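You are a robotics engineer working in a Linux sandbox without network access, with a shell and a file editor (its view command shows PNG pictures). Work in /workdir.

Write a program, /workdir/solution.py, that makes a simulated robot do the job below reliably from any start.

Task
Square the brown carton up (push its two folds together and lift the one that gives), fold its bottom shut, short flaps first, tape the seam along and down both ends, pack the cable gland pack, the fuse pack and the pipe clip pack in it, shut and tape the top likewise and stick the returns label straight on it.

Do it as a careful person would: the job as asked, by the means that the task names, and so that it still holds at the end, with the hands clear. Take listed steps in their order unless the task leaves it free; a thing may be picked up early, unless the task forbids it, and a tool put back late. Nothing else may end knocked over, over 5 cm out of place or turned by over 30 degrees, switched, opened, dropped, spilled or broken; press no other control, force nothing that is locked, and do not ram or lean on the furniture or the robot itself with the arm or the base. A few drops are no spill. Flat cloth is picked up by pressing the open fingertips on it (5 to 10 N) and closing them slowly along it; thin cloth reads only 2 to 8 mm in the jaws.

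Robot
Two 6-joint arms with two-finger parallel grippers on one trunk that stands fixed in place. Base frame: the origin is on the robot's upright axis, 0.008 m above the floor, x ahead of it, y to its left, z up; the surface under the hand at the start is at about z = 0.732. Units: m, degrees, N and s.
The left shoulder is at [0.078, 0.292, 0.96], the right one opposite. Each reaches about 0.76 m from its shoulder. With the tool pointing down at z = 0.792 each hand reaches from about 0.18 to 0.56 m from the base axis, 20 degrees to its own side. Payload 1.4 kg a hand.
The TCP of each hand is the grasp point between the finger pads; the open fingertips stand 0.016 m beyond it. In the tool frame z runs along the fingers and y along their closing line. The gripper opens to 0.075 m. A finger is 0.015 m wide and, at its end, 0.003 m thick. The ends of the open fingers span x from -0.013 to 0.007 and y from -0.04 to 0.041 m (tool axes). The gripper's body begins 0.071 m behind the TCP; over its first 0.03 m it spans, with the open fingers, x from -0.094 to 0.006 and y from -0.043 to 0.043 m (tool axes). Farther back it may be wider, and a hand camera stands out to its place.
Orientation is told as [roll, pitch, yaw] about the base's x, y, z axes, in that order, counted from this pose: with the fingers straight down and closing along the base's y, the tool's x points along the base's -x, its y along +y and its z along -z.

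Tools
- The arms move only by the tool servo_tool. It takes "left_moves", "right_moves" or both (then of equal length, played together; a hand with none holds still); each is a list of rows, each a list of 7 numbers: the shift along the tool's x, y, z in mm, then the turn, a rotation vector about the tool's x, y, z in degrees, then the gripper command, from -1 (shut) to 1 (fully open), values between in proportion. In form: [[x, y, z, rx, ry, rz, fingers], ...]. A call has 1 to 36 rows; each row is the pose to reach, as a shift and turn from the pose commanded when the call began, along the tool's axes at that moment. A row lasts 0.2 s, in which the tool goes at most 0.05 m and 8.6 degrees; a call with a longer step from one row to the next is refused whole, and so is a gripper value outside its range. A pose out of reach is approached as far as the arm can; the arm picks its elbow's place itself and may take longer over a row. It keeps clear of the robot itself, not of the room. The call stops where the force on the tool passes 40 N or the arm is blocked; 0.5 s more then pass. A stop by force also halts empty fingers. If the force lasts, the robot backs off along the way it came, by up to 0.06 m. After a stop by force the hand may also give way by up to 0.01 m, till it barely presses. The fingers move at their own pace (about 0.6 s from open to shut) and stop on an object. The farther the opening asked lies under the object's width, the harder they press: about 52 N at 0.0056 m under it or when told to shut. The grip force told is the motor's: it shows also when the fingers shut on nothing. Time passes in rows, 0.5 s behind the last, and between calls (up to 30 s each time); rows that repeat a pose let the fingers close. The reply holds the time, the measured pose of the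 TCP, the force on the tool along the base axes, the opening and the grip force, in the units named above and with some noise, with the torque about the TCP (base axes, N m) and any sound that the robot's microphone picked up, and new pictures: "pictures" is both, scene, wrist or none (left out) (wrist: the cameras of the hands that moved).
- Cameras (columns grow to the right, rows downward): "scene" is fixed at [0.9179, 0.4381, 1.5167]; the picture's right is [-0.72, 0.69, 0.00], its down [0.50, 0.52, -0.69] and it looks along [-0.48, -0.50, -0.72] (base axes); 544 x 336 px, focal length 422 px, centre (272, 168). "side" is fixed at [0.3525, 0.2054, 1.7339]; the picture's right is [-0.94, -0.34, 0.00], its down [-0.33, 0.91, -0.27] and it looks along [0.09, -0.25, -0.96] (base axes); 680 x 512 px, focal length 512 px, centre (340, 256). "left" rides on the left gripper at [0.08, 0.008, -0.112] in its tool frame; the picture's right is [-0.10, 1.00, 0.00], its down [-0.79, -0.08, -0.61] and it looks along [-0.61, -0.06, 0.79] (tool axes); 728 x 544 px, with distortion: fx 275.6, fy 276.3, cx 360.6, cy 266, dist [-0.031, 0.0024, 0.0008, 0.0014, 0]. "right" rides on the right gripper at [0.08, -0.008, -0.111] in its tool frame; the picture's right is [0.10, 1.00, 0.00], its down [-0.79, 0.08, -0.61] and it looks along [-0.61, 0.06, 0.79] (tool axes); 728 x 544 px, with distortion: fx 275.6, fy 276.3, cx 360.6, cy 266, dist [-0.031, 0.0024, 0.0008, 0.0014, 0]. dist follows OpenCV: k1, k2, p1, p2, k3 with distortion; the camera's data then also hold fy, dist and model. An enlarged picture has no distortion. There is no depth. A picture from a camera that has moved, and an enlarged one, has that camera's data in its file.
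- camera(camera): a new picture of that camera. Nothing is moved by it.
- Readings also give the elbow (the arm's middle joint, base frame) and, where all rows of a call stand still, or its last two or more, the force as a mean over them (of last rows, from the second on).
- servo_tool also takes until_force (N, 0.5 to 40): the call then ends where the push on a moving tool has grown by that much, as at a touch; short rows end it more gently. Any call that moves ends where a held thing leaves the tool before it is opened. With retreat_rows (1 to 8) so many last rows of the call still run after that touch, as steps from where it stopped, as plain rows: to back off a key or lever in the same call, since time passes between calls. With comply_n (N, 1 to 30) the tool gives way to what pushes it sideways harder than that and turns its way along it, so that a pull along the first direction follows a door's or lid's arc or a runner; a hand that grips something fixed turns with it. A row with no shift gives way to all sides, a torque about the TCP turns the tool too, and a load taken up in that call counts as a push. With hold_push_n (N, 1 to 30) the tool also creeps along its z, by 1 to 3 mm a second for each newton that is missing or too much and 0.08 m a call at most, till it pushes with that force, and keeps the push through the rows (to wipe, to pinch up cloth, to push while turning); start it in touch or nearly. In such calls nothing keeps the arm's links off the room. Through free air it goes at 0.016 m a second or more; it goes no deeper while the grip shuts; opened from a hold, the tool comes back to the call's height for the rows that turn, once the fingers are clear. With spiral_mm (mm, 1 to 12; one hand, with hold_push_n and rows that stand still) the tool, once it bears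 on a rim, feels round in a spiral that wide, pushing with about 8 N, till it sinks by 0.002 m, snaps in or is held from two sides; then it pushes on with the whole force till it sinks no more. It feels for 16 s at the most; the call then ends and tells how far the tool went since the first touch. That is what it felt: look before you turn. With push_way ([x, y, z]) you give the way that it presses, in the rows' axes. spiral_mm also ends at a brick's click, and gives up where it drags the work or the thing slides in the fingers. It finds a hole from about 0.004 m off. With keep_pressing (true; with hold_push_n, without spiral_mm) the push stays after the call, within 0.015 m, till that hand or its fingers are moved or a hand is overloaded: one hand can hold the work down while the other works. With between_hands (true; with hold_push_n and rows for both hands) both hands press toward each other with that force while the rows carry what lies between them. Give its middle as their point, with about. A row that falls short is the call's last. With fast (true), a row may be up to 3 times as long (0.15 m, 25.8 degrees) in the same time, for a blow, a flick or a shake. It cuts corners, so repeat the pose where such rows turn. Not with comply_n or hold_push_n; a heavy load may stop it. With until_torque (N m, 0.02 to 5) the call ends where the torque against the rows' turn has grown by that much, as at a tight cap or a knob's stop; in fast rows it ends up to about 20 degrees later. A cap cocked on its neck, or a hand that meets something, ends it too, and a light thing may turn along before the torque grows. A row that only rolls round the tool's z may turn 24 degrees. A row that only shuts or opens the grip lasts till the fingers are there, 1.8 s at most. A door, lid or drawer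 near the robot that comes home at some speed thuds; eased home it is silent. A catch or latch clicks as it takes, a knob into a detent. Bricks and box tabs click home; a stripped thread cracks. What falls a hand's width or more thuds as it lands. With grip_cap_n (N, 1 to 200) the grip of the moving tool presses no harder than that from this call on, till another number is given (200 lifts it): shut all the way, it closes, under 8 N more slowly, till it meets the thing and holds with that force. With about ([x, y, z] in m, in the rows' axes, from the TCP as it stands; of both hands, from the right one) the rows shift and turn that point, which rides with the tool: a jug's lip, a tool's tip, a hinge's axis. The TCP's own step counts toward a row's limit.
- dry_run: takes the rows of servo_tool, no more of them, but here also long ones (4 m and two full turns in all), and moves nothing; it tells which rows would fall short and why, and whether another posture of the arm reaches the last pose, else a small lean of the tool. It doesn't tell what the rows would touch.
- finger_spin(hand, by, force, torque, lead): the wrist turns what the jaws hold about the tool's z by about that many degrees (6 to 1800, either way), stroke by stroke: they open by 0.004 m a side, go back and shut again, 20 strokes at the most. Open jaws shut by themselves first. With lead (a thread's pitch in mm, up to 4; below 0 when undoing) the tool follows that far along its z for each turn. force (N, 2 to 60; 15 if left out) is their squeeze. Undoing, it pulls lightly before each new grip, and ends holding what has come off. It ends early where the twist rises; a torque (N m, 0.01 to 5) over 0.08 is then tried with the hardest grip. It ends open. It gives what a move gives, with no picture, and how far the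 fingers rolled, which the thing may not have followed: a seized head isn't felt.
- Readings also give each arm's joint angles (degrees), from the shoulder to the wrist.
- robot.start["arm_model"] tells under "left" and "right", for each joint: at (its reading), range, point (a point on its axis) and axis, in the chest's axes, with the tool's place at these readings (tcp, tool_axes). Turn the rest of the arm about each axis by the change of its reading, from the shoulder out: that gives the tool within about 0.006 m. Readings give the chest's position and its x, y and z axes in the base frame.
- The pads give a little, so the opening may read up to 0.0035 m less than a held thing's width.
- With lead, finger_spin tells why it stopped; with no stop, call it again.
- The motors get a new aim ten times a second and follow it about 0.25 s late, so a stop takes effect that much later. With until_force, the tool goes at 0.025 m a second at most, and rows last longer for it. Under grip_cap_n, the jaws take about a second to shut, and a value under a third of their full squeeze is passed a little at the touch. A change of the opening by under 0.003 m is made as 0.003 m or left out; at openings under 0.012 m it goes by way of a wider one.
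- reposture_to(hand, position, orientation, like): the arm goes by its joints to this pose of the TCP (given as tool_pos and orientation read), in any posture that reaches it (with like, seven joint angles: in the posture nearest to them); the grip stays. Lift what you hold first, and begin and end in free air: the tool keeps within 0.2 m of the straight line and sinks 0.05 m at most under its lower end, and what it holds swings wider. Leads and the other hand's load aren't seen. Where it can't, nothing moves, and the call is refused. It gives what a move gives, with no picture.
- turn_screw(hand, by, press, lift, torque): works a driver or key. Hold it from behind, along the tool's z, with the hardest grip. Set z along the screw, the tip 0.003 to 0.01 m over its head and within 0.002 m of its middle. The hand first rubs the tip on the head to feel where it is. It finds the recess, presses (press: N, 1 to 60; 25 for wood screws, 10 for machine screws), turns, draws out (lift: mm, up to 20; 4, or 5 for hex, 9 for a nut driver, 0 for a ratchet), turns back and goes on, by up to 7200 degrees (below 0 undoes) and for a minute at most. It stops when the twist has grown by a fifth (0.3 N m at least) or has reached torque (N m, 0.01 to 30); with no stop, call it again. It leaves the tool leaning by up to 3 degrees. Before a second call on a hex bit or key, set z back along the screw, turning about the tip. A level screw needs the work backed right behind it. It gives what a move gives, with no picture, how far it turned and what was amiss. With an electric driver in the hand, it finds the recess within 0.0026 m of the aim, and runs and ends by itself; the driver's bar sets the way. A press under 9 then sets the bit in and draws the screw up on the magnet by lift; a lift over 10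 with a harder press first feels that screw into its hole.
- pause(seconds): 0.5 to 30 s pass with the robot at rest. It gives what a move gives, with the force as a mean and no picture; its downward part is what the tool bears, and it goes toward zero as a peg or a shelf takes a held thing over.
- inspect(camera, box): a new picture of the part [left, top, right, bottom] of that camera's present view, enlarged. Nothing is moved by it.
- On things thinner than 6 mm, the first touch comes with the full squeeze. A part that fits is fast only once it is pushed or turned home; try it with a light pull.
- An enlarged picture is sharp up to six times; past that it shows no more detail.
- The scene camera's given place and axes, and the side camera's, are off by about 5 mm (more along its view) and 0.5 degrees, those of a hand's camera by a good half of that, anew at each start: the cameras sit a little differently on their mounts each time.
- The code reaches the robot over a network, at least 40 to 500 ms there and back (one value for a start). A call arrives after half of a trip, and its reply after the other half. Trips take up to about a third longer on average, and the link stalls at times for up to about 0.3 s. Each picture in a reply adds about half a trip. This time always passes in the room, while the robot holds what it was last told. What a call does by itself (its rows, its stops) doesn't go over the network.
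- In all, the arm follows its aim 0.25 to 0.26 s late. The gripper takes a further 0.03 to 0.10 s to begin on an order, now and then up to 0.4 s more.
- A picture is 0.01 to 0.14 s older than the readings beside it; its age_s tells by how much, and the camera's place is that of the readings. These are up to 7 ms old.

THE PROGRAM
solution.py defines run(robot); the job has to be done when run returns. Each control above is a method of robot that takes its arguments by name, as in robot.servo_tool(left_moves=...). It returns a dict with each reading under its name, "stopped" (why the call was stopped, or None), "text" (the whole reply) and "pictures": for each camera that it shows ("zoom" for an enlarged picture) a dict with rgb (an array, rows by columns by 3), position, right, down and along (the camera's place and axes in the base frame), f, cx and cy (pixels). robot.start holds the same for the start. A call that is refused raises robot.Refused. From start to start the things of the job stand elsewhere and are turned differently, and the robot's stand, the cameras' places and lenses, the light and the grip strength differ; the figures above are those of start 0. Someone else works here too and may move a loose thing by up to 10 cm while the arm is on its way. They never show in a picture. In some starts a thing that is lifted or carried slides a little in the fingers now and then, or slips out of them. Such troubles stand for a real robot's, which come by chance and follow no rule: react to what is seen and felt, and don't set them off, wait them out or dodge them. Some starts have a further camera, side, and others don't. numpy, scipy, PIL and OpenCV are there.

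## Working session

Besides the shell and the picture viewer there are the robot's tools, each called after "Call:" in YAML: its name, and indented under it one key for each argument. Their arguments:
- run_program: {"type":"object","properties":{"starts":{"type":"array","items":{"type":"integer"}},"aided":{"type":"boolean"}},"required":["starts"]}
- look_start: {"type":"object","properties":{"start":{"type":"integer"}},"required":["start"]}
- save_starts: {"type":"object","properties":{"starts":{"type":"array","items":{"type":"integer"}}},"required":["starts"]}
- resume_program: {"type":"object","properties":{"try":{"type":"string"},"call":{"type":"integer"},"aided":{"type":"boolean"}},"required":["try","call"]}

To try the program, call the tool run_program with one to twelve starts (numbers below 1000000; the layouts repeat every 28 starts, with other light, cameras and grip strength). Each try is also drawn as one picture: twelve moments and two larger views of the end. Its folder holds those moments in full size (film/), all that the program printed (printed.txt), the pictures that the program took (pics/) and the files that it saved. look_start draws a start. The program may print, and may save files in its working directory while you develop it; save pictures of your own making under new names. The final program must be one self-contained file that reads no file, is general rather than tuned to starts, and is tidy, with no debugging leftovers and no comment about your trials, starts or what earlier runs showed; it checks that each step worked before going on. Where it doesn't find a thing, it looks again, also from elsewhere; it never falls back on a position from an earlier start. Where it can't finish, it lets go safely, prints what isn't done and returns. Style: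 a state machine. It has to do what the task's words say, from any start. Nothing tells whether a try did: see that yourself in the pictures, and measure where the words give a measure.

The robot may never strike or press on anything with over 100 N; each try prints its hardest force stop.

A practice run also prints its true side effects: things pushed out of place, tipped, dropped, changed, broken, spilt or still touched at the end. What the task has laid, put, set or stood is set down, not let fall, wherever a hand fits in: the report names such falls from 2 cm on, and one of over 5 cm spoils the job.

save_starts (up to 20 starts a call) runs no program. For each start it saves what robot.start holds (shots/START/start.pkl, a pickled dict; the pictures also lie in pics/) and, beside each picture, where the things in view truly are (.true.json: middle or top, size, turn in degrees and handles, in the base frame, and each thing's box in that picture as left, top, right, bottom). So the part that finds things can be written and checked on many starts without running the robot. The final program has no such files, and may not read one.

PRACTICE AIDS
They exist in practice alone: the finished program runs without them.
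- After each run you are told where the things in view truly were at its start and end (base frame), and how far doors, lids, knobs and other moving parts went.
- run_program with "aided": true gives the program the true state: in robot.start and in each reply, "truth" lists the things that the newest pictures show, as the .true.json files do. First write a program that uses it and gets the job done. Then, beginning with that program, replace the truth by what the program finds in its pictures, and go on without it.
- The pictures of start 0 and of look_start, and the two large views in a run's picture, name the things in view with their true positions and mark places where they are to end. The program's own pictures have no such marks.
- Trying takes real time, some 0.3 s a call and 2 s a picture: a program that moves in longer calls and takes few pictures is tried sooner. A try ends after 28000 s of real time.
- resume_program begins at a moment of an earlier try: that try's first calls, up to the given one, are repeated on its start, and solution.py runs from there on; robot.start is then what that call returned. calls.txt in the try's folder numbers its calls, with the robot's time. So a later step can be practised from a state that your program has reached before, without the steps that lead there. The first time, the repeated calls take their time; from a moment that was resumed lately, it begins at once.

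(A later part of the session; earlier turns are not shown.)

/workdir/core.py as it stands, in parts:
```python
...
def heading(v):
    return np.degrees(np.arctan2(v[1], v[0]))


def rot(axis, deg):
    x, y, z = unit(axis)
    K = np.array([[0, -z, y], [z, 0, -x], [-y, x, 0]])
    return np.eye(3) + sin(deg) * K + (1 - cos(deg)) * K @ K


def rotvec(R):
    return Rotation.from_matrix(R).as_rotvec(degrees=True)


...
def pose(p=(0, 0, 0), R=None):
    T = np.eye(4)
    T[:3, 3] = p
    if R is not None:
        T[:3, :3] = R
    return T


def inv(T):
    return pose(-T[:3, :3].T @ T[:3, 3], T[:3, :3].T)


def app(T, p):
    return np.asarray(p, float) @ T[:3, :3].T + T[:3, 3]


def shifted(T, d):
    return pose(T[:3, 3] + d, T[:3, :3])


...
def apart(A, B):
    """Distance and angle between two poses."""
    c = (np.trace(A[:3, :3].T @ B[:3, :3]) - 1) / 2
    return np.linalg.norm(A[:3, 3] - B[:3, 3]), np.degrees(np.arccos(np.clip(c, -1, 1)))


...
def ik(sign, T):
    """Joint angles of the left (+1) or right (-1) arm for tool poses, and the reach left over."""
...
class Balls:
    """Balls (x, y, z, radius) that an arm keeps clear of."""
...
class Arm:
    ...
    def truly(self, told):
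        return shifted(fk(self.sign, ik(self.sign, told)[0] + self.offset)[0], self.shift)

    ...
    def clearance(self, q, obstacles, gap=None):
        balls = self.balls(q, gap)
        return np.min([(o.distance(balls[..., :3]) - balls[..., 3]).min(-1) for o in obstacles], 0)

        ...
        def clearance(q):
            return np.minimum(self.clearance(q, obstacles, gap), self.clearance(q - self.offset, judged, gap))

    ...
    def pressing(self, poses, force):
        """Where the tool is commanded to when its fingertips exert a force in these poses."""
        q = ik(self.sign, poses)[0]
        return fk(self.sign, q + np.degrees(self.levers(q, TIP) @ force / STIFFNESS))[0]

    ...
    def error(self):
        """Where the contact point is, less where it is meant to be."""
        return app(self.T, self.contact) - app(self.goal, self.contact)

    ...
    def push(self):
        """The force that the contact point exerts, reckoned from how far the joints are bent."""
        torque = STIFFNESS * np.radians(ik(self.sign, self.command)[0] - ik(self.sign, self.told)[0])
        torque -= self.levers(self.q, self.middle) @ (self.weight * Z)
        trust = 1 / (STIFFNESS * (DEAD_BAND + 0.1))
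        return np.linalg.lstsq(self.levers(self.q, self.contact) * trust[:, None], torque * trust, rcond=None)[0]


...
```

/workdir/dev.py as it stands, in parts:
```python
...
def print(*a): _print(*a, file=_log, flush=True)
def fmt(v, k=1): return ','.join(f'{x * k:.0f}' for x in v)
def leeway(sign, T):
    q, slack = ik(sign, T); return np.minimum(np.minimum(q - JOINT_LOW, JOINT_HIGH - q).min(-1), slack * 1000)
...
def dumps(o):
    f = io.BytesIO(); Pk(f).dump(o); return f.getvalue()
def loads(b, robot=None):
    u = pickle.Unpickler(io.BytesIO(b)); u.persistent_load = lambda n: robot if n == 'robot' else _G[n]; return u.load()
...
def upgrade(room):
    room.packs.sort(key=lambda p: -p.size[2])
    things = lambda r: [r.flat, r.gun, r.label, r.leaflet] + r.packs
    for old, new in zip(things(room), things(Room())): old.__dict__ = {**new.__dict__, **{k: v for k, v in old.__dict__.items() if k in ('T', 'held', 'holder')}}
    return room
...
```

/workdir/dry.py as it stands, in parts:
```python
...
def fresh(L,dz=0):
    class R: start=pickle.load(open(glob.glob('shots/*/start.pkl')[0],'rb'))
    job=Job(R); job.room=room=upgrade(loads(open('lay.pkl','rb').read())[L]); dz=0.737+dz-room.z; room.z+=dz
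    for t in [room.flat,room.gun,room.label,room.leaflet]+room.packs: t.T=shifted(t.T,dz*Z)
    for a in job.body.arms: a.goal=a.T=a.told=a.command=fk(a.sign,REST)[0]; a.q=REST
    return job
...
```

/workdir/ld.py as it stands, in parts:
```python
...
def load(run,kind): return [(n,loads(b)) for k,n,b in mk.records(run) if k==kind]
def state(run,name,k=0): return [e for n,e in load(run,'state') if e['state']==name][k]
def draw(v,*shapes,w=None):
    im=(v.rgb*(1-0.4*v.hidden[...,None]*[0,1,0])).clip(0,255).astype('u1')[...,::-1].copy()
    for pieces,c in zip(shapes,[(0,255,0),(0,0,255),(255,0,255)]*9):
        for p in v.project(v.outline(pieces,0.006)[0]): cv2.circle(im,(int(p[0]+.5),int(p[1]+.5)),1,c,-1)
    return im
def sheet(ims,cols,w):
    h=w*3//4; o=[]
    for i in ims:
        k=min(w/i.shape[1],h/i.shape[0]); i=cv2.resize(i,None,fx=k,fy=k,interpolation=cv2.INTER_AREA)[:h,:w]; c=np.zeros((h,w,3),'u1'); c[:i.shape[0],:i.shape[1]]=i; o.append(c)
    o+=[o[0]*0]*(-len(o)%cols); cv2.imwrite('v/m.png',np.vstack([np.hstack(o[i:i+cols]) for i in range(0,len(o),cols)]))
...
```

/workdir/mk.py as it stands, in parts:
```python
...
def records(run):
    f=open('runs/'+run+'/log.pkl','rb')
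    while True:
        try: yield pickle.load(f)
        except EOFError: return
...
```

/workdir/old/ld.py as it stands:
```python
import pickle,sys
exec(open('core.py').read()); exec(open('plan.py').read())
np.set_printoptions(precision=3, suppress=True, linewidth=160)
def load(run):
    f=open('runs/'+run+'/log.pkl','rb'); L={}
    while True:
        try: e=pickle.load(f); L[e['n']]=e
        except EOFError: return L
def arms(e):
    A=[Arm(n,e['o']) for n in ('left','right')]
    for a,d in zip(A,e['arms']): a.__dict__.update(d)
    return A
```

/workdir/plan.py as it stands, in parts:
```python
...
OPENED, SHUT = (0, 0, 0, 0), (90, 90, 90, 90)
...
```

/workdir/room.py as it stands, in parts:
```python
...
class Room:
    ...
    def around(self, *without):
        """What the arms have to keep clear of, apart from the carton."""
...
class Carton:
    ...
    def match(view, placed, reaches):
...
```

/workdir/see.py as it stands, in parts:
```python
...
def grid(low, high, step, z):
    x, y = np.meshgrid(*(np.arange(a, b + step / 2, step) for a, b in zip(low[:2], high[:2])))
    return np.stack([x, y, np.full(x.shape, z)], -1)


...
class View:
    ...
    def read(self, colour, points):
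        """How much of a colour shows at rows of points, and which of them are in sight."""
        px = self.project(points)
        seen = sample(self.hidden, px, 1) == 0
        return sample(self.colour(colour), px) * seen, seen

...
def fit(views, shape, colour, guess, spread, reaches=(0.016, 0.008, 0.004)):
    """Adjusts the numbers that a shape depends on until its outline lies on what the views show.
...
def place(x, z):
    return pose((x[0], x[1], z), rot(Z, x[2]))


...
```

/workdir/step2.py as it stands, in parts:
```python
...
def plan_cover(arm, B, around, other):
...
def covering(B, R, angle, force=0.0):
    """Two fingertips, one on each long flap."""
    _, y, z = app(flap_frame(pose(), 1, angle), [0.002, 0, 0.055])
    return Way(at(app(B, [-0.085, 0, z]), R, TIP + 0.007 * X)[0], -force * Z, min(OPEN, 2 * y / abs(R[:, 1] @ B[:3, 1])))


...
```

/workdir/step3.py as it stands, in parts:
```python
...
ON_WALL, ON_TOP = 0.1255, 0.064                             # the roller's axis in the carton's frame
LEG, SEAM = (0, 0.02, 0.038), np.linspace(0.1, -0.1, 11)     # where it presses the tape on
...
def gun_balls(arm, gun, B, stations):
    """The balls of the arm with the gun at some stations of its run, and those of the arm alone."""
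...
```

```bash
cd /workdir && cat ld.py | cut -c1-220; cat see.py | sed -n 1,256p
```

```text
import mk,sys,glob
exec(compile(mk.source()+open('dev.py').read(),'solution.py','exec')); print=_print
def load(run,kind): return [(n,loads(b)) for k,n,b in mk.records(run) if k==kind]
def state(run,name,k=0): return [e for n,e in load(run,'state') if e['state']==name][k]
def draw(v,*shapes,w=None):
    im=(v.rgb*(1-0.4*v.hidden[...,None]*[0,1,0])).clip(0,255).astype('u1')[...,::-1].copy()
    for pieces,c in zip(shapes,[(0,255,0),(0,0,255),(255,0,255)]*9):
        for p in v.project(v.outline(pieces,0.006)[0]): cv2.circle(im,(int(p[0]+.5),int(p[1]+.5)),1,c,-1)
    return im
def sheet(ims,cols,w):
    h=w*3//4; o=[]
    for i in ims:
        k=min(w/i.shape[1],h/i.shape[0]); i=cv2.resize(i,None,fx=k,fy=k,interpolation=cv2.INTER_AREA)[:h,:w]; c=np.zeros((h,w,3),'u1'); c[:i.shape[0],:i.shape[1]]=i; o.append(c)
    o+=[o[0]*0]*(-len(o)%cols); cv2.imwrite('v/m.png',np.vstack([np.hstack(o[i:i+cols]) for i in range(0,len(o),cols)]))
def true_pose(name,T):
    t=T[{'carton':'brown carton','tape gun':'blue tape gun'}.get(name,name)]; R=rot(Z,t['yaw'])
    p=np.array(t['centre'])+R@{'carton':[.075,0,0],'tape gun':[.038,.003,0],'leaflet':[0,-.0965,0]}.get(name,[0,0,0]); p[2]=T['fuse pack']['foot_top_z'][0]
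    return pose(p,R)
def exact(T):
    ref={'':(0,0),' left wall':(-.035,0),' back wall':(.15,0),' right wall':(.185,0)}
    for e,s in (('top',1),('bottom',-1)): ref.update({' front %s flap'%e:(0,s*.088),' back %s flap'%e:(.15,s*.088),' left %s flap'%e:(-.035,s*.0845),' right %s flap'%e:(.185,s*.0845)})
    a=np.array([(*v,0) for k,v in ref.items() if 'brown carton'+k in T])-[.075,0,0]; b=np.array([T['brown carton'+k]['centre'] for k in ref if 'brown carton'+k in T])
    r=least_squares(lambda x:(app(place(x,0),a)-b)[:,:2].ravel(),[*b.mean(0)[:2],T['brown carton']['yaw']]); return np.r_[r.x,T['brown carton']['centre'][2]-.002]
def fits(run,*ns,w=400,cols=4):
    V={n:e['view'] for n,e in [(n,loads(b)) for k,n,b in mk.records(run) if k=='view' and any(m-5<=n<=m for m in ns)]}
    sheet([draw(V[k],e['pieces']) for n,e in load(run,'fit') if n in ns for k in e['views']],cols,w)
def arms_at(run,m): return [loads(b)['arms'] for k,n,b in mk.records(run) if k in('move','view') and n==m][0]
def pics(run,*ns): return [loads(b)['view'].rgb.clip(0,255).astype('u1')[...,::-1] for k,n,b in mk.records(run.replace('_','_start')) if k=='view' and n in ns]
def vw(run,n): return [loads(b) for k,m,b in mk.records(run.replace('_','_start')) if k=='view' and m==n][0]


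# ---------------------------------------------------------------- pictures

SHELF = np.array([(x, y, 0.835, 0.035) for x in np.linspace(-0.05, 0.12, 5) for y in np.linspace(-0.4, 0.4, 21)])
TABLE_COLOUR, CARD_COLOUR = np.array([63.0, 60, 55]), np.array([185.0, 150, 108])


def grid(low, high, step, z):
    x, y = np.meshgrid(*(np.arange(a, b + step / 2, step) for a, b in zip(low[:2], high[:2])))
    return np.stack([x, y, np.full(x.shape, z)], -1)


def ramp(value, low, high):
    return np.clip((value - low) / (high - low), 0, 1)


def sample(image, px, outside=0):
    px = np.asarray(px, np.float32)
    return cv2.remap(image, px[..., 0], px[..., 1], cv2.INTER_LINEAR, borderValue=outside)


class View:
    """A picture without distortion and colour cast, the pose of its camera, and which parts are hidden."""

    def __init__(self, picture, gains=(1, 1, 1), tint=0):
        self.f = np.array([picture['f'], picture.get('fy', picture['f'])])
        self.centre = np.array([picture['cx'], picture['cy']]) - 0.5
        self.T = pose(picture['position'], aim(picture['along'], x=picture['right']))
        rgb = np.asarray(picture['rgb'], np.float32)
        if picture.get('dist') is not None:
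            K = np.eye(3)
            K[:2] = np.column_stack([np.diag(self.f), self.centre])
            rgb = cv2.undistort(rgb + 1, K, np.array(picture['dist'], float)) - 1
        self.hidden = cv2.dilate(np.uint8(rgb.max(-1) < 0), np.ones((5, 5)))
        self.gains, self.tint = np.float32(gains), tint
        self.rgb = cv2.GaussianBlur(rgb.clip(0), (0, 0), 0.7) * self.gains
        self.colours = {}

    def balance(self, card=None):
        """Evens out brightness and colour cast, by the table or better by a patch of the carton. Returns
        the gains that do it and how brown the table looks then."""
        table = self.rgb[self.mask([cuboid((0.5, 1.0, 0), (0.55, 0, 0.74))]) > self.hidden]
        patch = self.rgb[self.mask([] if card is None else [card]) > self.hidden]
        if len(table) > 500:
            table = table[table.sum(1).argsort()[len(table) // 6:len(table) // 2]].mean(0)
            gains = CARD_COLOUR / np.median(patch, 0) if len(patch) > 100 else np.sqrt(TABLE_COLOUR / table)
            gains = np.float32(gains * TABLE_COLOUR.sum() / (gains @ table))
            self.gains, self.tint = self.gains * gains, max(0, (gains * table) @ [1, 0, -1])
            self.rgb, self.colours = self.rgb * gains, {}
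        return self.gains, self.tint

    def hide(self, balls):
        p = app(inv(self.T), balls[:, :3])
        sizes = self.f[0] * balls[:, 3] * np.linalg.norm(p, axis=1) ** 0.5 / p[:, 2].clip(0.01) ** 1.5
        for px, size, depth, radius in zip(self.project(balls[:, :3]), sizes, p[:, 2], balls[:, 3]):
            if depth > 1.5 * radius:
                cv2.circle(self.hidden, (int(px[0]), int(px[1])), int(size) + 1, 1, -1)

    def colour(self, name):
        """How much each pixel is of a colour, from 0 to 1. The white label of a pack counts with its colour."""
        if name not in self.colours:
            r, g, b = np.moveaxis(np.log(self.rgb + 6), -1, 0)
            warm, dull = r - g, g - b
            strong = ramp(np.ptp(self.rgb, axis=-1), 12, 24)
            red = ramp(warm, 0.35, 0.6) * ramp(warm - dull, 0.1, 0.3)
            yellow = ramp(dull - 2 * warm.clip(0), 0.12, 0.3) * ramp(dull, 0.25, 0.4) * ramp(warm, -0.2, -0.1)
            like = {'red': lambda: strong * red,
                    'yellow': lambda: strong * yellow,
                    'green': lambda: strong * ramp(-warm, 0.15, 0.35) * ramp(dull, 0, 0.12),
                    'blue': lambda: strong * ramp(b - r, 0.3, 0.55) * ramp(-dull, 0.05, 0.15),
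                    'brown': lambda: (ramp(self.rgb[..., 0] - self.rgb[..., 2] - self.tint, 6, 20) * (1 - red) * (1 - yellow)
                                      * ramp(r - b, 0.26, 0.4) * ramp(warm, 0.02, 0.1)),
                    'orange': lambda: strong * ramp(r - b, 0.2, 1.4),
                    'white': lambda: ramp(self.rgb.min(-1), 120, 180) * (1 - ramp(np.abs(r - b), 0.15, 0.3)),
                    'light': lambda: g / 6}[name]().astype(np.float32)
            if name in ('red', 'yellow', 'green'):
                patches = cv2.morphologyEx(np.uint8(like > 0.5), cv2.MORPH_CLOSE, np.ones((5, 5)))
                filled = np.zeros_like(like)
                for patch in cv2.findContours(patches, cv2.RETR_EXTERNAL, cv2.CHAIN_APPROX_SIMPLE)[0]:
                    cv2.fillConvexPoly(filled, cv2.convexHull(patch), 1)
                like = np.maximum(like, filled * ramp(self.rgb.min(-1), 70, 100))
            self.colours[name] = like
        return self.colours[name]

    def read(self, colour, points):
        """How much of a colour shows at rows of points, and which of them are in sight."""
        px = self.project(points)
        seen = sample(self.hidden, px, 1) == 0
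        return sample(self.colour(colour), px) * seen, seen

    def project(self, points):
        p = app(inv(self.T), points)
        return (p[..., :2] / np.maximum(p[..., 2:], 0.002) * self.f + self.centre).clip(-20000, 20000)

    def rays(self, px):
        """The directions, in the camera's axes, in which it sees pixels."""
        xy = (px - self.centre) / self.f
        return np.concatenate([xy, np.ones_like(xy[..., :1])], -1)

    def mask(self, pieces):
        """Where convex pieces lie in the picture."""
        mask = np.zeros(self.hidden.shape, np.uint8)
        for piece in pieces:
            cv2.fillConvexPoly(mask, cv2.convexHull(self.project(piece).round().astype(np.int32)), 1)
        return mask

    def outline(self, pieces, step):
        """Points on the outline of convex pieces, their outward normals in the picture, and the corners
        they lie between."""
        corners = np.concatenate(pieces)
        px = self.project(corners)
        ahead = app(inv(self.T), corners)[:, 2] > 0.02
        first, found, hulls = 0, [], []
        for piece in pieces:
            hull = first + cv2.convexHull(px[first:first + len(piece)].astype(np.float32), returnPoints=False)[:, 0]
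            first += len(piece)
            hulls.append(px[hull])
            for i, j in zip(hull, np.roll(hull, -1)):
                count = round(np.linalg.norm(corners[i] - corners[j]) / step - 0.2) * int(ahead[i] and ahead[j])
                found += [(i, j, (k + 0.5) / count) for k in range(count)]
        i, j, t = np.reshape(found, (-1, 3)).T
        i, j, t = i.astype(int), j.astype(int), t[:, None]

        def outward(a, b):
            return (b - a)[:, ::-1] * [1, -1] / (np.linalg.norm(b - a, axis=1, keepdims=True) + 1e-9)

        points, normals = corners[i] * (1 - t) + corners[j] * t, outward(px[i], px[j])
        beside = self.project(points) + np.multiply.outer([0.4, 3], normals)
        free = np.ones(len(points), bool)
        for hull in hulls:
            sides = outward(hull, np.roll(hull, -1, 0))
            free &= ((beside @ sides.T - dot(hull, sides)).max(-1) > 0).all(0)
        return points[free], normals[free], np.column_stack([i, j])[free]

    def edges(self, pieces, colour, reach):
        """Looks across the outline for where the thing's colour ends. Returns the rays to these places,
        the corners they belong between, and how many places could be looked at."""
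        points, normals, ends = self.outline(pieces, 0.006)
        if not len(points):
            return np.zeros((0, 3)), ends, 0
        px = self.project(points)
        half = int(reach * self.f[0] / np.linalg.norm(points.mean(0) - self.T[:3, 3])) + 6
        lines = px[:, None] + np.arange(-half, half + 1)[:, None] * normals[:, None]
        hidden = sample(self.hidden, lines, 1) > 0
        seen = ~hidden[:, half - 3:half + 4].any(1)
        drop = cv2.filter2D(sample(self.colour(colour), lines), -1, np.array([[1, 1, 1, 0, -1, -1, -1]]) / 3)
        drop[cv2.dilate(np.uint8(hidden), np.ones((1, 7))) > 0] = 0
        best = 4 + (drop - 0.2 * np.abs(np.linspace(-1, 1, 2 * half + 1)))[:, 4:-4].argmax(1)
        rows = np.arange(len(px))
        near = best[:, None] + np.arange(-2, 3)
        change = np.abs(np.gradient(sample(self.rgb, lines), axis=1)).sum(-1)[rows[:, None], near] ** 4 + 1e-9
        offset = (change * near).sum(1) / change.sum(1) - half
        good = seen & (drop[rows, best] > 0.3)
        return self.rays(px + offset[:, None] * normals)[good], ends[good], seen.sum()


def misses(camera, corners, rays, ends):
    """How far rays from a camera pass by the edges between corners."""
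    a, b = np.moveaxis(app(inv(camera), corners)[ends], 1, 0)
    normal = cross(a, b)
    return (dot(normal, rays) / np.linalg.norm(normal, axis=1) / np.linalg.norm(rays, axis=1)
            * np.linalg.norm(a + b, axis=1) / 2)


def fit(views, shape, colour, guess, spread, reaches=(0.016, 0.008, 0.004)):
    """Adjusts the numbers that a shape depends on until its outline lies on what the views show.
    Returns them with the share of the outline that agrees."""
    x = guess = np.array(guess, float)
    for reach in reaches:
        pieces = shape(x)
        found = [view.edges(pieces, colour, reach) for view in views]

        def off(x):
            corners = np.concatenate(shape(x))
            return np.concatenate([misses(view.T, corners, *seen[:2]) for view, seen in zip(views, found)])

        x = least_squares(lambda x: np.r_[np.arcsinh(off(x) * 6 / reach), (x - guess) / spread], x,
                          x_scale=spread, max_nfev=8).x
    return x, (np.abs(off(x)) < 0.65 * reach).sum() / max(30, sum(seen[2] for seen in found))


def place(x, z):
    return pose((x[0], x[1], z), rot(Z, x[2]))


def search(views, pieces, colour, middle, radius, step, yaws):
    """Tries places round a middle. Returns how well the best of them suits the views, and its x, y and yaw."""
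    spots = grid(middle - radius, middle + radius, step, middle[2]).reshape(-1, 1, 3)
    best = (-1, 0, 0, 0)
    for yaw in yaws:
        total, count = np.zeros(len(spots)), np.zeros(len(spots))
        placed = [app(pose(middle, rot(Z, yaw)), piece) for piece in pieces]
        for view in views:
            points, normals, _ = view.outline(placed, 1.2 * step)
            if len(points):
                across = 0.75 * step * normals @ view.T[:3, :2].T
                (inner, a), (outer, b) = (view.read(colour, points + d + spots - middle) for d in (-across, across))
                total += ((inner - outer) * (a & b)).sum(1)
                count += (a & b).sum(1)
        score = total / np.maximum(count, 0.6 * count.max() + 5)
        best = max(best, (score.max(), *spots[score.argmax(), 0, :2], yaw))
    return best[0], np.array(best[1:])


def patches(views, colour, low, high, z, size, count=3):
    """The places at a height where most views show a patch of a colour and size."""
    spots = grid(np.subtract(low, size), np.add(high, size), 0.01, z)
    amount, seen = np.sum([view.read(colour, spots) for view in views], 0)
    share = amount / np.maximum(seen, 1 + len(views) / 6)
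    share = cv2.GaussianBlur(share, (0, 0), 25 * size) - cv2.GaussianBlur(share, (0, 0), 70 * size)
    share[((spots[..., :2] < low) | (spots[..., :2] > high)).any(-1)] = -1
    found, top = [], share.max()
    while len(found) < count and share.max() > max(0.01, 0.5 * top):
        found.append(spots.reshape(-1, 3)[share.argmax()])
        share[np.linalg.norm(spots - found[-1], axis=-1) < 0.8 * size] = -1
    return found


class Eyes:
    """The cameras, with what is known about their colour cast and how they sit on their mounts."""

    def __init__(self, body):
        self.body = body
        pictures = body.robot.start['pictures']
        self.fixed = {name: dict(pictures[name], rgb=np.shape(pictures[name]['rgb']))
                      for name in ('scene', 'side') if name in pictures}
        self.tones = {name: () for name in pictures}
        self.mounts = {name: pose() for name in pictures}

    def view(self, camera, box=None):
        if box is None:
            picture = self.body.take(self.body.robot.camera(camera=camera))['pictures'][camera]
        else:
            picture = self.body.take(self.body.robot.inspect(camera=camera, box=box))['pictures']['zoom']
        view = View(picture, *self.tones[camera])
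        for arm in self.body.arms:
            if arm.name == camera:
                view.T = arm.T @ inv(arm.told) @ view.T
        view.T = view.T @ self.mounts[camera]
        for arm in self.body.arms:
            view.hide(arm.balls(arm.q))
        view.hide(SHELF)
        return view

    def close_up(self, camera, point, radius):
        """An enlarged view of a place from a fixed camera, or None if it lies outside its picture."""
        data = self.fixed[camera]
        way = np.subtract(point, data['position'])
        scale = data['f'] / (way @ data['along'])
        middle = np.array([data['cx'] + scale * (way @ data['right']), data['cy'] + scale * (way @ data['down'])])
        low, high = (np.clip(middle + s * scale * radius, 0, data['rgb'][1::-1]).astype(int) for s in (-1, 1))
        return self.view(camera, [*low.tolist(), *high.tolist()]) if (high - low > scale * radius).all() else None

    def close_ups(self, point, radius):
        return [view for view in (self.close_up(camera, point, radius) for camera in self.fixed) if view]
```

```bash
cd /workdir && python3 -W ignore - <<'E'
exec(open('ld.py').read())
ims=[]
for run,n in (('110_start68',232),('110_start69',564),('110_start57',631)):
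    V={m:loads(b)['view'] for k,m,b in mk.records(run) if k=='view' and n-5<=m<=n}
    e=[e for m,e in load(run,'fit') if m==n][0]
    ims+=[draw(V[k],e['pieces']) for k in e['views']][-4:]
sheet(ims[:5]+ims[-3:],4,400)
E
```

```text
(no output)
```

View /workdir/v/m.png

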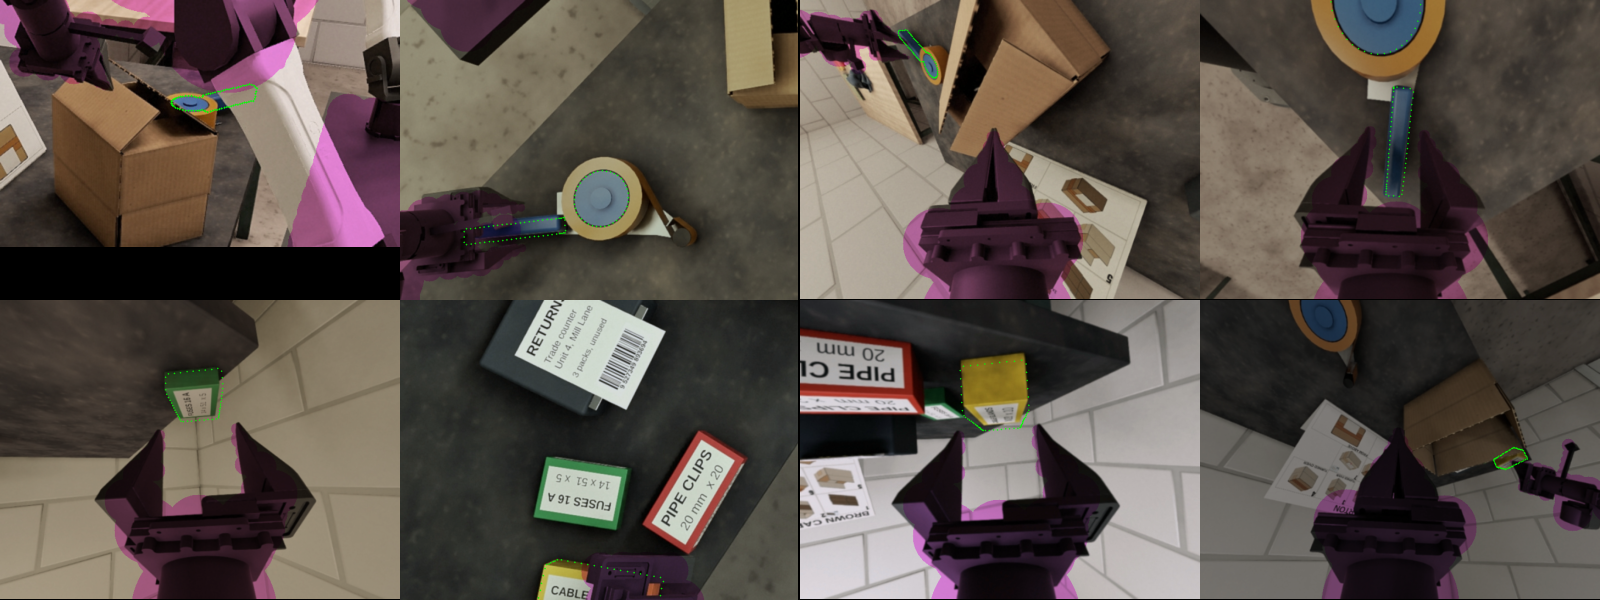

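```bash
cd /workdir && cat > t2.py <<'E'
import os; os.environ['OMP_NUM_THREADS']='1'
exec(open('ld.py').read())
def one(s):
    run='110_start%d'%s; L=open('runs/%s/log.txt'%run).read().split('\n'); recs=list(mk.records(run)); out=[]
    job=state(run,'arrange')['job']; room=job.room; things={t.name:t for t in room.packs+[room.gun]}; last=None; seenn=Counter()
    for l in L:
        m=re.match(r"~ (\d+) (.* pack|tape gun) (True|False) (\d) share (\S+)",l)
        if m: last=int(m[1]),m[2],m[5]
        m=re.match(r"~ (\d+) hold \('([^']*)'",l)
        if m and last and int(m[1])-last[0]<13 and seenn[last[1]]<3:
            n,name,sh=last; th=things[name]; seenn[name]+=1; last=None
            e=[loads(b) for k,i,b in recs if k=='fit' and i==n][0]; P=np.concatenate(e['pieces']); Q=np.concatenate(th.pieces)
            R=Rotation.align_vectors(P-P.mean(0),Q-Q.mean(0))[0].as_matrix(); T=pose(P.mean(0)-R@Q.mean(0),R)
            vs=[loads(b) for k,i,b in recs if k=='view' and i in e['views']]; v=min(vs,key=lambda e:apart(e['view'].T,T)[0])['view']
            g=[*T[:2,3],heading(T[:,0]),T[2,3]]
            x,share=fit([v],lambda x:[app(place(x,x[3]),p) for p in th.pieces],th.colour,g,(.02,.02,10,.01))
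            out.append('%s%d %s>%.2f d %s y%.0f | %s'%(name[0],n,sh,share,fmt(app(inv(T),[x[0],x[1],x[3]]),1000),x[2]-g[2],m[2]))
    return '%d: '%s+'; '.join(out)
import multiprocessing as mp
with mp.Pool(4) as p: print('\n'.join(p.map(one,[57,69,73,68,74,27])))
E
python3 -W ignore t2.py
```

```text
57: c63 0.85>1.00 d -2,-0,-5 y0 | 2,0,-6; f87 0.59>0.70 d 2,-1,-4 y-0 | -3,-0,-12; f142 0.62>0.80 d 1,-1,-3 y1 | -5,0,-12; f162 0.67>0.86 d -2,-1,-4 y-1 | -3,0,-12; t351 0.80>0.99 d 0,-1,4 y0 | 0,0,0; t457 0.91>1.00 d 0,-2,3 y-0 | -2,0,4; c631 0.56>1.00 d -5,-0,-9 y0 | -9,0,-7; c651 0.55>1.00 d -5,-3,-8 y0 | -3,0,-10
69: c64 0.83>0.97 d -1,-1,-5 y-1 | -0,0,-4; f86 0.72>1.00 d -3,1,-5 y-1 | -2,0,-8; f106 0.71>1.00 d -3,1,-4 y-1 | -3,-0,-6; t174 0.87>1.00 d 0,-0,2 y0 | 0,0,0; t282 0.83>0.92 d -0,-1,-1 y-0 | -2,0,7; c416 0.69>1.00 d 4,-1,-7 y-1 | 0,0,-7; p447 0.87>0.75 d -2,-3,-6 y-0 | 4,0,-14; p467 0.88>0.77 d -1,-2,-5 y0 | 3,0,-9; p487 0.82>0.73 d -1,-2,-5 y0 | 3,0,-14
73: t124 0.59>1.00 d -10,-2,1 y-1 | 0,0,0; t234 0.70>0.97 d -0,5,2 y2 | -1,0,-0; t353 0.85>0.99 d -1,2,2 y1 | -2,0,-1; c635 0.94>1.00 d 1,-1,-2 y-1 | -5,0,-3; p669 0.64>1.00 d 3,-2,-5 y3 | -5,0,-5; f703 0.81>0.96 d -1,-0,-6 y0 | -7,0,-8; f723 0.79>0.96 d 0,-0,-6 y0 | -5,0,-9; f742 0.80>0.98 d 0,-1,-6 y1 | -5,0,-10
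68: t121 0.95>1.00 d 2,-3,-2 y-1 | 0,0,0; t436 0.64>0.87 d 0,-0,-2 y0 | 2,0,-1; t599 0.64>0.97 d 0,0,-1 y1 | -1,0,-1; c777 0.86>1.00 d -1,-0,-3 y0 | -1,0,-8; p811 0.83>1.00 d 2,1,-4 y0 | -0,0,-4; f848 0.77>0.88 d -2,-1,-5 y-0 | -6,0,-4
74: f61 0.87>1.00 d -3,-2,-3 y3 | 5,0,-4; t142 0.99>0.96 d -7,0,4 y0 | 0,0,0; t247 0.94>1.00 d -0,0,2 y0 | 0,0,-0; c381 0.82>1.00 d 4,0,-2 y1 | 0,0,-5; p416 0.69>1.00 d -1,-2,-4 y3 | -0,0,-3; f486 0.57>1.00 d 5,0,-4 y0 | 3,0,-6; t603 0.85>1.00 d -0,0,3 y-0 | -1,0,1
27: c60 0.62>1.00 d -2,2,-5 y3 | -6,0,-5; t155 0.89>1.00 d -3,-2,4 y-0 | 0,0,0; t268 0.87>0.86 d 1,-0,3 y-0 | -4,0,1; t325 0.86>0.87 d 2,-0,4 y-0 | 1,0,1
```

```bash
cd /workdir && cat > t3.py <<'E'
import os; os.environ['OMP_NUM_THREADS']='1'
exec(open('ld.py').read())
def one(run):
    recs=[]
    for k,n,b in mk.records(run):
        if k=='state' and loads(b)['state']=='arrange': job=loads(b)['job']; break
        recs.append((k,n,b))
    m=[n for k,n,b in recs if k=='state'][1]; views=[]
    for k,n,b in recs:
        if k=='view' and n>m:
            e=loads(b); v=e['view']; c=e['camera']
            for a,A in zip(e['arms'],job.body.arms):
                if a.name==c: v.T=A.truly(a.told)@inv(a.told)@v.T
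            v.T=v.T@job.eyes.mounts[c]; views.append(v)
    return dumps((upgrade(job.room),views))
if __name__=='__main__':
  import multiprocessing as mp
  runs=['110_start%d'%s for s in (57,69,71,66,27,68,73,74)]+['104_start%d'%s for s in (65,67,70,72)]
  with mp.Pool(4) as p: R=p.map(one,runs)
  pickle.dump(dict(zip(runs,R)),open('meas.pkl','wb')); ims=[]
  for b in R:
    room,views=loads(b); spots=app(room.edge,grid((-.15,-1.1),(.9,1.1),.005,0))
    light,seen=np.moveaxis([v.read('light',spots) for v in views],1,0); light=np.ma.median(np.ma.masked_array(light,seen==0),0).filled(0)
    im=cv2.cvtColor(np.exp(light*6).clip(0,255).astype('u1').T[::-1,::-1].copy(),cv2.COLOR_GRAY2BGR)
    for y in (-.5,0,.5): cv2.circle(im,(int(220-200*y),180),2,(0,0,255),-1)
    ims.append(im)
  cv2.imwrite('v/m.png',np.vstack([np.hstack(ims[i:i+3]) for i in range(0,12,3)]))
E
python3 -W ignore t3.py
```

```text
(no output)
```

View /workdir/v/m.png

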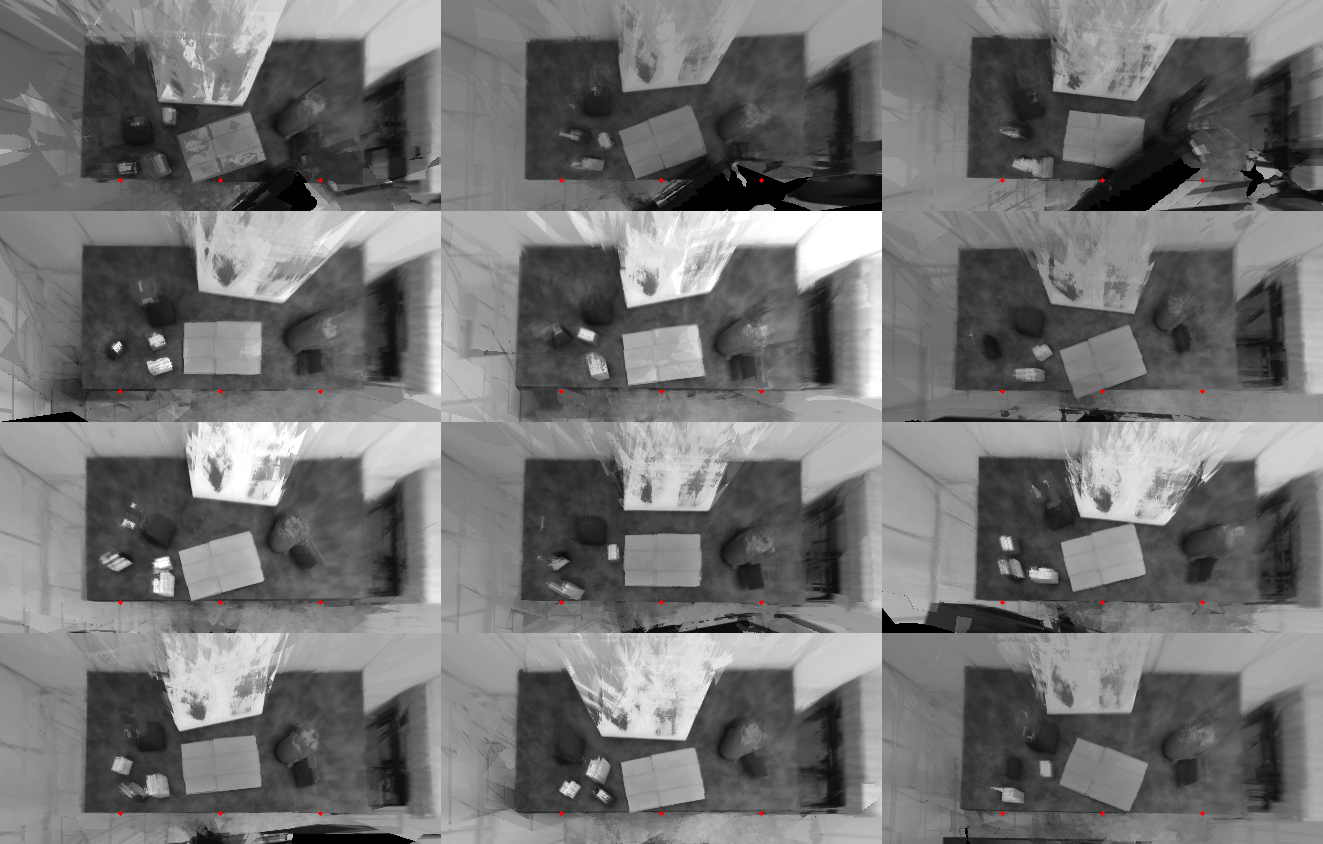

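```bash
cd /workdir && grep -E "^[=!]" runs/110_start27/log.txt | awk '$2>=280' | cut -c1-130 | sed 's/[a-z]bf=[0-9]* //g'; W=120 ./rg 110_27 288 294; W=120 ./rg 110_27 411 416; echo; W=175 ./rg 110_73 283 293 xx c | sed 's/wall.*@//; s/ g [0-9]*//g'
```

```text
= 291 start_tape 498s wall 87 btf=5 ftf=-4 @479,-94,889 y-40 t86
!STOP 292 stopped in row 13 (left hand): the force on the tool passed its limit at 40 N (the readings are from after the stop); th
!SETBACK 293 an arm has met something ['start_tape:2139', 'travel:449', 'go:439', 'move:389', 'play:2466', 'play:432']
= 318 take_gun 546s wall 89 @438,-174,876 y-51 t90
= 334 cover 561s wall 89 @438,-174,876 y-51 t90
= 352 start_tape 585s wall 89 @498,-126,878 y-51 t90
= 382 finish_tape 652s wall 89 @500,-126,876 y-51 t90
!SHORT 415 left  row 3 (row 3: the arm would meet the other arm; short by 0.01 m and 0.0 degrees)
!SETBACK 416 an arm has met something ['finish_tape:2161', 'go:439', 'move:389', 'play:2466', 'play:432']
!SHORT 419 left  row 1 (row 1: the arm would meet the other arm; short by 0.009 m and 2.0 degrees)
!SHORT 423 left  row 1 (row 1: the arm would meet the other arm; short by 0.007 m and 1.0 degrees)
!SOUND 450 ['snap']
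= 496 take_gun 787s wall 89 @437,-172,876 y-51 t90
= 512 cover 800s wall 89 @437,-172,876 y-51 t90
= 530 start_tape 825s wall 89 btf=4 ftf=-2 @487,-114,884 y-51 t87
!SETBACK 566 the roller is off the seam ['start_tape:2146', 'stick:2129', 'roll:2114']
!SOUND 583 ['snap']
= 626 take_gun 971s wall 89 ltf=2 @426,-156,876 y-50 t90
= 641 cover 984s wall 89 ltf=2 @426,-156,876 y-50 t90
= 659 start_tape 1011s wall 89 btf=3 ftf=-2 ltf=2 @457,-92,888 y-52 t82
!SETBACK 664 the roller is off the seam ['start_tape:2142', 'stick:2129', 'roll:2114']
!SHORT 679 left  w 10 (row 10: joint 4 at its end (1 is at the shoulder); short by 0.012 m and 2.0 degrees)
= 694 take_gun 1067s wall -819 
!SETBACK 706 the carton is not as it should be ['take_gun:2076', 'centre:1961', 'locate:1714']
= 710 take_gun 1085s wall -819 
!SETBACK 724 the carton is not as it should be ['take_gun:2076', 'centre:1961', 'locate:1714']
= 728 take_gun 1101s wall -819 
!SETBACK 742 the carton is not as it should be ['take_gun:2076', 'centre:1961', 'locate:1714']
= 746 take_gun 1119s wall -819 
!SETBACK 760 the carton is not as it should be ['take_gun:2076', 'centre:1961', 'locate:1714']
= end 764 1136s wall -819 
 288 cover l 433,-54,923 e -6,6,-5 F 1,-1,-9 g 45 
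 289 cover l 409,-38,907 e -30,21,-20 F 2,-1,-26 g 45 
~ 291 carton 0.6764705882352942 2 share 0.68 487,-100,871 y-39.5 c78 90,90,90,90 
= 291 start_tape 498s wall 87 bbf=90 btf=5 fbf=89 ftf=-4 lbf=90 rbf=90 @479,-94,889 y-40 t86
!STOP 292 stopped in row 13 left hand: the force on the tool passed its limit at 40 N the readings are from after the st
!SETBACK 293 an arm has met something [start_tape:2139, travel:449, go:439, move:389, play:2466, play:432]
 294 come_away l 449,-66,942 e 10,-6,15 F -2,1,-0 g 46 | r 495,-284,826 e 5,7,8 F -1,-0,-1 g 22 
 411 roll r 423,-28,949 e 4,1,9 F 0,0,-1 g 22 
 412 roll r 421,-23,940 e 6,1,8 F -3,0,1 g 22 
 413 roll r 417,-25,920 e 2,-0,7 F -2,1,0 g 22 
 414 travel l 504,0,946 e 15,-3,2 F -3,1,0 g 0 
!SHORT 415 left row 3 row 3: the arm would meet the other arm; short by 0.01 m and 0.0 degrees
!SETBACK 416 an arm has met something [finish_tape:2161, go:439, move:389, play:2466, play:432]

 283 roll l 365,5,903 e -22,21,-15 F 4,-3,-28 | r 524,-141,900 e -13,10,-2 F -4,2,1 # 426,-55,873 y-41 t89 
 284 roll l 365,5,903 e -22,21,-15 F 4,-4,-28 | r 524,-140,900 e -13,11,-3 F -4,3,1 # 426,-54,874 y-41 t89 rip
 285 roll l 364,6,902 e -23,22,-16 F 3,-3,-28 | r 524,-142,902 e -12,9,-3 F -2,1,1 # 426,-55,873 y-41 t89 
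 286 roll l 364,6,902 e -23,22,-16 F 3,-2,-28 | r 527,-140,914 e -10,11,2 F -1,0,1 # 427,-55,873 y-41 t89 
 287 roll l 364,7,902 e -23,23,-16 F 2,-1,-28 | r 544,-154,924 e 5,-2,2 F -0,-0,-0 # 426,-55,873 y-41 t89 
 288 roll l 364,7,902 e -23,23,-16 F 2,-1,-28 | r 541,-151,932 e 4,0,1 F -1,-1,0 # 426,-55,873 y-41 t89 
 289 roll l 364,7,902 e -23,23,-16 F 2,-1,-28 | r 531,-148,932 e -0,-2,-2 F -0,-0,-0 # 426,-55,873 y-41 t89 
 290 roll l 364,7,902 e -23,23,-16 F 2,-1,-28 | r 525,-138,935 e 6,-3,4 F 0,0,-0 # 426,-55,873 y-41 t89 
 291 roll l 364,7,902 e -23,23,-16 F 2,-1,-28 | r 512,-152,914 e -4,-20,-12 F 0,2,-3 # 426,-55,874 y-41 t89 
 292 roll l 363,7,902 e -23,23,-16 F 2,-1,-28 | r 515,-150,903 e -1,-18,-24 F -0,3,-3 # 426,-55,874 y-41 t89 
!SETBACK 292 the roller is off the seam [start_tape:2146, stick:2129, roll:2114]
 293 come_away l 382,-16,920 e -5,0,2 F 2,-2,-3 | r 536,-126,934 e 21,6,8 F -2,0,1 # 435,-66,864 y-41 t90 
```

```bash
cd /workdir && grep -n "def covering" -B1 -A22 step2.py; cat > t2.py <<'E'
import os; os.environ['OMP_NUM_THREADS']='1'
exec(open('ld.py').read())
def one(run):
    out=[]; recs=[r for r in mk.records(run) if r[0]!='view']; L=open('runs/%s/log.txt'%run).read()
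    for n in map(int,re.findall(r'= (\d+) start_tape',L)):
        e=[loads(b) for k,m,b in recs if k=='state' and m==n][-1]; j=e['job']; B=j.carton.B; a=j.left; T=e['truth']
        z0=T['fuse pack']['foot_top_z'][0] if j.carton.lower==OPENED else None
        d=rotvec(a.goal[:3,:3].T@a.T[:3,:3]); W=B[:3,:3].T
        out.append('%s e %s F %s rot %s z %s dz %s'%(run[:3]+run[-2:],fmt(W@a.error(),1000),fmt(W@a.push()),fmt(W@a.goal[:3,:3]@d),fmt(W@a.goal[:3,2],100),z0 and round(1000*(T['brown carton']['centre'][2]-z0)-125.5)))
    return out
import multiprocessing as mp
with mp.Pool(4) as p: print('\n'.join(sum(p.map(one,[r.split('/')[1] for r in sorted(glob.glob('runs/110_*')+glob.glob('runs/104_*'))]),[])))
E
python3 -W ignore t2.py
```

```text
92-
93:def covering(B, R, angle, force=0.0):
94-    """Two fingertips, one on each long flap."""
95-    _, y, z = app(flap_frame(pose(), 1, angle), [0.002, 0, 0.055])
96-    return Way(at(app(B, [-0.085, 0, z]), R, TIP + 0.007 * X)[0], -force * Z, min(OPEN, 2 * y / abs(R[:, 1] @ B[:3, 1])))
97-
98-
99-def plan_free(arm, B, around, other):
100-    """A fingertip presses the left short flap down, since its edge has caught the far flap."""
101-    R, off = leaning(-Z, 50)
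102-    return Options(arm, at([app(B, [-0.048, -0.025, z]) for z in (0.15, 0.047)], R),
103-                   [around + carton_blocks(B, (88, 30, None, 0))] * 2, 0, off).best(other.balls(other.q)[None])
11027 e -37,-3,-20 F 2,1,-26 rot 1,9,-1 z 56,0,-83 dz 8
11027 e -11,0,-18 F -2,-1,-22 rot -1,5,0 z 59,-1,-81 dz 2
11027 e -38,-8,-20 F 2,0,-25 rot -0,9,-0 z 56,-1,-83 dz 4
11027 e -51,-15,-23 F 2,1,-25 rot -1,12,-1 z 53,-0,-85 dz 2
11057 e -11,-0,-11 F -0,1,-24 rot 0,3,-1 z 53,-1,-85 dz 0
11068 e -12,-2,-11 F 1,-0,-26 rot 0,3,-1 z 53,-0,-85 dz 0
11068 e -15,-1,-13 F 2,0,-27 rot -0,4,-1 z 53,-0,-85 dz 0
11068 e -13,1,-13 F 1,0,-26 rot 1,4,-1 z 53,0,-85 dz None
11069 e -11,0,-14 F 0,0,-25 rot 1,3,-0 z 53,-1,-85 dz 0
11073 e -18,2,-14 F 1,0,-25 rot 1,5,0 z 53,-0,-85 dz 2
11073 e -16,5,-14 F 0,0,-25 rot 1,4,-0 z 53,0,-85 dz 2
11073 e -15,5,-14 F 0,-0,-25 rot 1,4,0 z 53,-0,-85 dz 2
11073 e -14,5,-14 F -0,-0,-24 rot 1,3,0 z 53,-0,-85 dz None
11074 e -13,-1,-13 F 0,-0,-24 rot 0,4,-0 z 53,-0,-85 dz 0
11074 e -12,-2,-14 F 0,0,-24 rot -0,4,-0 z 53,-0,-85 dz None
```

```bash
cd /workdir && grep -n "def plan_cover" -A10 step2.py; cat > t1.py <<'E'
import sys; sys.argv=sys.argv[:1]
exec(open('dry.py').read())
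job=fresh(22); l,r=job.body.arms; gun=job.room.gun
for P in ((.435,-.09,-46),(.41,-.065,-43),(.40,-.14,-49),(.505,-.12,-46),(.525,-.13,-46)):
 for h in (.1255,.0525):
  B=pose((*P[:2],job.room.z+h),rot(Z,P[2])); G=gun_balls(r,gun,B,[(SEAM[2],ON_TOP,-35)]); o=[]
  R=plan_cover(l,B,job.room.around(),G[:1]).poses[0,:3,:3]
  for dx in (0,.015,.03):
    T=shifted(covering(B,R,90).T,dx*B[:3,0]); C=l.pressing(T,-25*Z+2*B[:3,0])
    o.append('%.0f/%.0f lw%.0f'%(1000*l.clearance(ik(1,T)[0],[Balls(G[0])],.045),1000*l.clearance(ik(1,C)[0],[Balls(G[1])],.045),l.leeway(np.array([T,C])).min()))
  print(P,h,fmt(B[:3,:3].T@R[:,2],100),o)
E
python3 -W ignore t1.py
```

```text
83:def plan_cover(arm, B, around, other):
84-    ways = [(pitch, yaw) for pitch in range(50, 63, 2) for yaw in (-10, 0, 10)]
85-    poses = []
86-    for pitch, yaw in ways:
87-        R = rot(Z, yaw) @ aim(cos(pitch) * B[:3, 0] - sin(pitch) * Z, x=-B[:3, 0] - Z)
88-        poses.append([shifted(covering(B, R, 45).T, 0.05 * Z), covering(B, R, 90).T])
89-    return Options(arm, poses, [around + carton_blocks(B, SHUT)] * 2, 0.044,
90-                   np.array([(yaw / 30) ** 2 + ((pitch - 62) / 10) ** 2 for pitch, yaw in ways])).best(other)
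91-
92-
93-def covering(B, R, angle, force=0.0):
(0.435, -0.09, -46) 0.1255 53,0,-85 ['60/113 lw43', '48/105 lw42', '34/98 lw40']
(0.435, -0.09, -46) 0.0525 53,0,-85 ['60/119 lw58', '48/111 lw57', '34/103 lw55']
(0.41, -0.065, -43) 0.1255 53,-0,-85 ['59/107 lw45', '46/98 lw44', '34/90 lw43']
(0.41, -0.065, -43) 0.0525 53,-0,-85 ['59/113 lw57', '46/104 lw60', '34/95 lw59']
(0.4, -0.14, -49) 0.1255 53,-0,-85 ['59/115 lw42', '46/107 lw40', '34/101 lw38']
(0.4, -0.14, -49) 0.0525 53,-0,-85 ['59/122 lw57', '46/113 lw55', '34/106 lw53']
(0.505, -0.12, -46) 0.1255 56,-0,-83 ['68/134 lw37', '55/127 lw35', '42/120 lw32']
(0.505, -0.12, -46) 0.0525 53,0,-85 ['61/134 lw49', '49/127 lw47', '35/121 lw44']
(0.525, -0.13, -46) 0.1255 62,0,-79 ['81/153 lw40', '68/146 lw37', '56/139 lw34']
(0.525, -0.13, -46) 0.0525 53,0,-85 ['62/139 lw45', '49/133 lw42', '35/126 lw33']
```

```bash
cd /workdir && cat > rips <<'E'
#!/usr/bin/env python3
"""rips RUN_start..: one letter a roll call: R rip, . none"""
import sys,re
for a in sys.argv[1:]:
    o=''
    for l in open('runs/%s/log.txt'%a.replace('_','_start')):
        w=l.split()
        if l[0]=='=' and 'tape' in w[2]: o+=' %s%s:'%(w[2][0],w[1])
        elif 'snap' in l: o+='<snap%s>'%w[1]
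        elif l[0]=='!' and ('tape' in l): o+='!'
        elif len(w)>1 and w[1]=='roll': o+='R' if w[-1]=='rip' else '.'
        elif w and w[-1]=='rip': o+='(r%s)'%w[0]
    print(a,o)
E
chmod +x rips; ./rips 110_73 110_68 110_27 110_57 110_69 110_74; W=175 ./rg 110_68 497 507 xx c | sed 's/wall.*@//; s/ g [0-9]*//g'
```

```text
110_73  s259:....................R.R........!<snap325> s379:..RR...........<snap397>..R........!<snap435> s489:..RR...R.............R.......R....R f528:....R.RR.......R.RRRR......RRR..<snap566> s922:..RRR......RRR f940:RRRRRRRR......R.................<snap978>R..<snap981>
110_68 ! s463:...RRR......RRR f482:RRRRRRRR......RRR..!<snap528>(r537)<snap541> s623:..RRR......RRR f641:RRRRRRRR......R.................R..<snap682> s1039:..RRR......RRR f1057:RRRRRRRR......R.................<snap1095>R..<snap1098>
110_27  s291:! s352:......R.......R.R......RRR f382:.R.R.R.R.R.R.......R.R......!<snap450> s530:.......................R.R......R.!<snap583> s659:...!
110_57  s483:..RRR......R.RR f503:R.RR.RRR.RR......RRR..<snap531>
110_69  s308:...RRR......RRR f327:RRRRRRRR......RRR..<snap352>
110_74  s272:..RRR......RRR f291:RRRRRRRR......RRR..<snap316> s627:..RRR......RRR f645:RRRRRRRR......RRR..<snap670>
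 497 roll r 284,85,938 e -2,2,0 F 0,0,0 # 386,-2,864 y-40 t90 
 498 roll r 281,84,926 e -0,-3,-3 F -0,0,1 # 386,-2,864 y-40 t90 
 499 roll r 282,88,916 e 2,1,5 F 0,0,0 # 386,-2,864 y-40 t90 
 500 travel l 386,56,946 e -0,-0,-2 F -0,-0,1 # 386,-2,864 y-40 t90 
 501 finish_tape l 381,45,920 e 3,2,-1 F 0,-1,-17 # 385,-3,864 y-40 t90 
 502 roll l 381,45,920 e 3,2,-2 F -2,0,-17 | r 290,71,907 e 3,-11,2 F 5,-2,-1 # 385,-3,864 y-39 t90 rip
 503 roll l 381,45,920 e 3,2,-2 F -2,0,-17 | r 293,76,890 e 7,-7,3 F 4,-2,-2 # 385,-3,864 y-39 t90 rip
 504 roll l 381,45,920 e 3,2,-2 F -2,0,-17 | r 292,76,868 e 6,-7,1 F 5,-2,-2 # 385,-3,864 y-39 t90 rip
 505 roll l 381,45,920 e 3,2,-2 F -0,-1,-17 | r 287,84,863 e 0,1,-6 F -1,-0,-0 # 385,-3,864 y-39 t90 
 506 roll l 381,45,920 e 3,2,-2 F -0,-1,-17 | r 277,69,856 e 10,-30,-13 F -4,3,7 # 386,-3,864 y-39 t90 
!SETBACK 506 the roller is off the seam [finish_tape:2163, roll:2114]
 507 come_away l 379,41,925 e 0,-2,3 F -0,-1,-3 | r 280,66,861 e 12,-33,-8 F -4,3,6 # 388,-8,864 y-39 t90 
```

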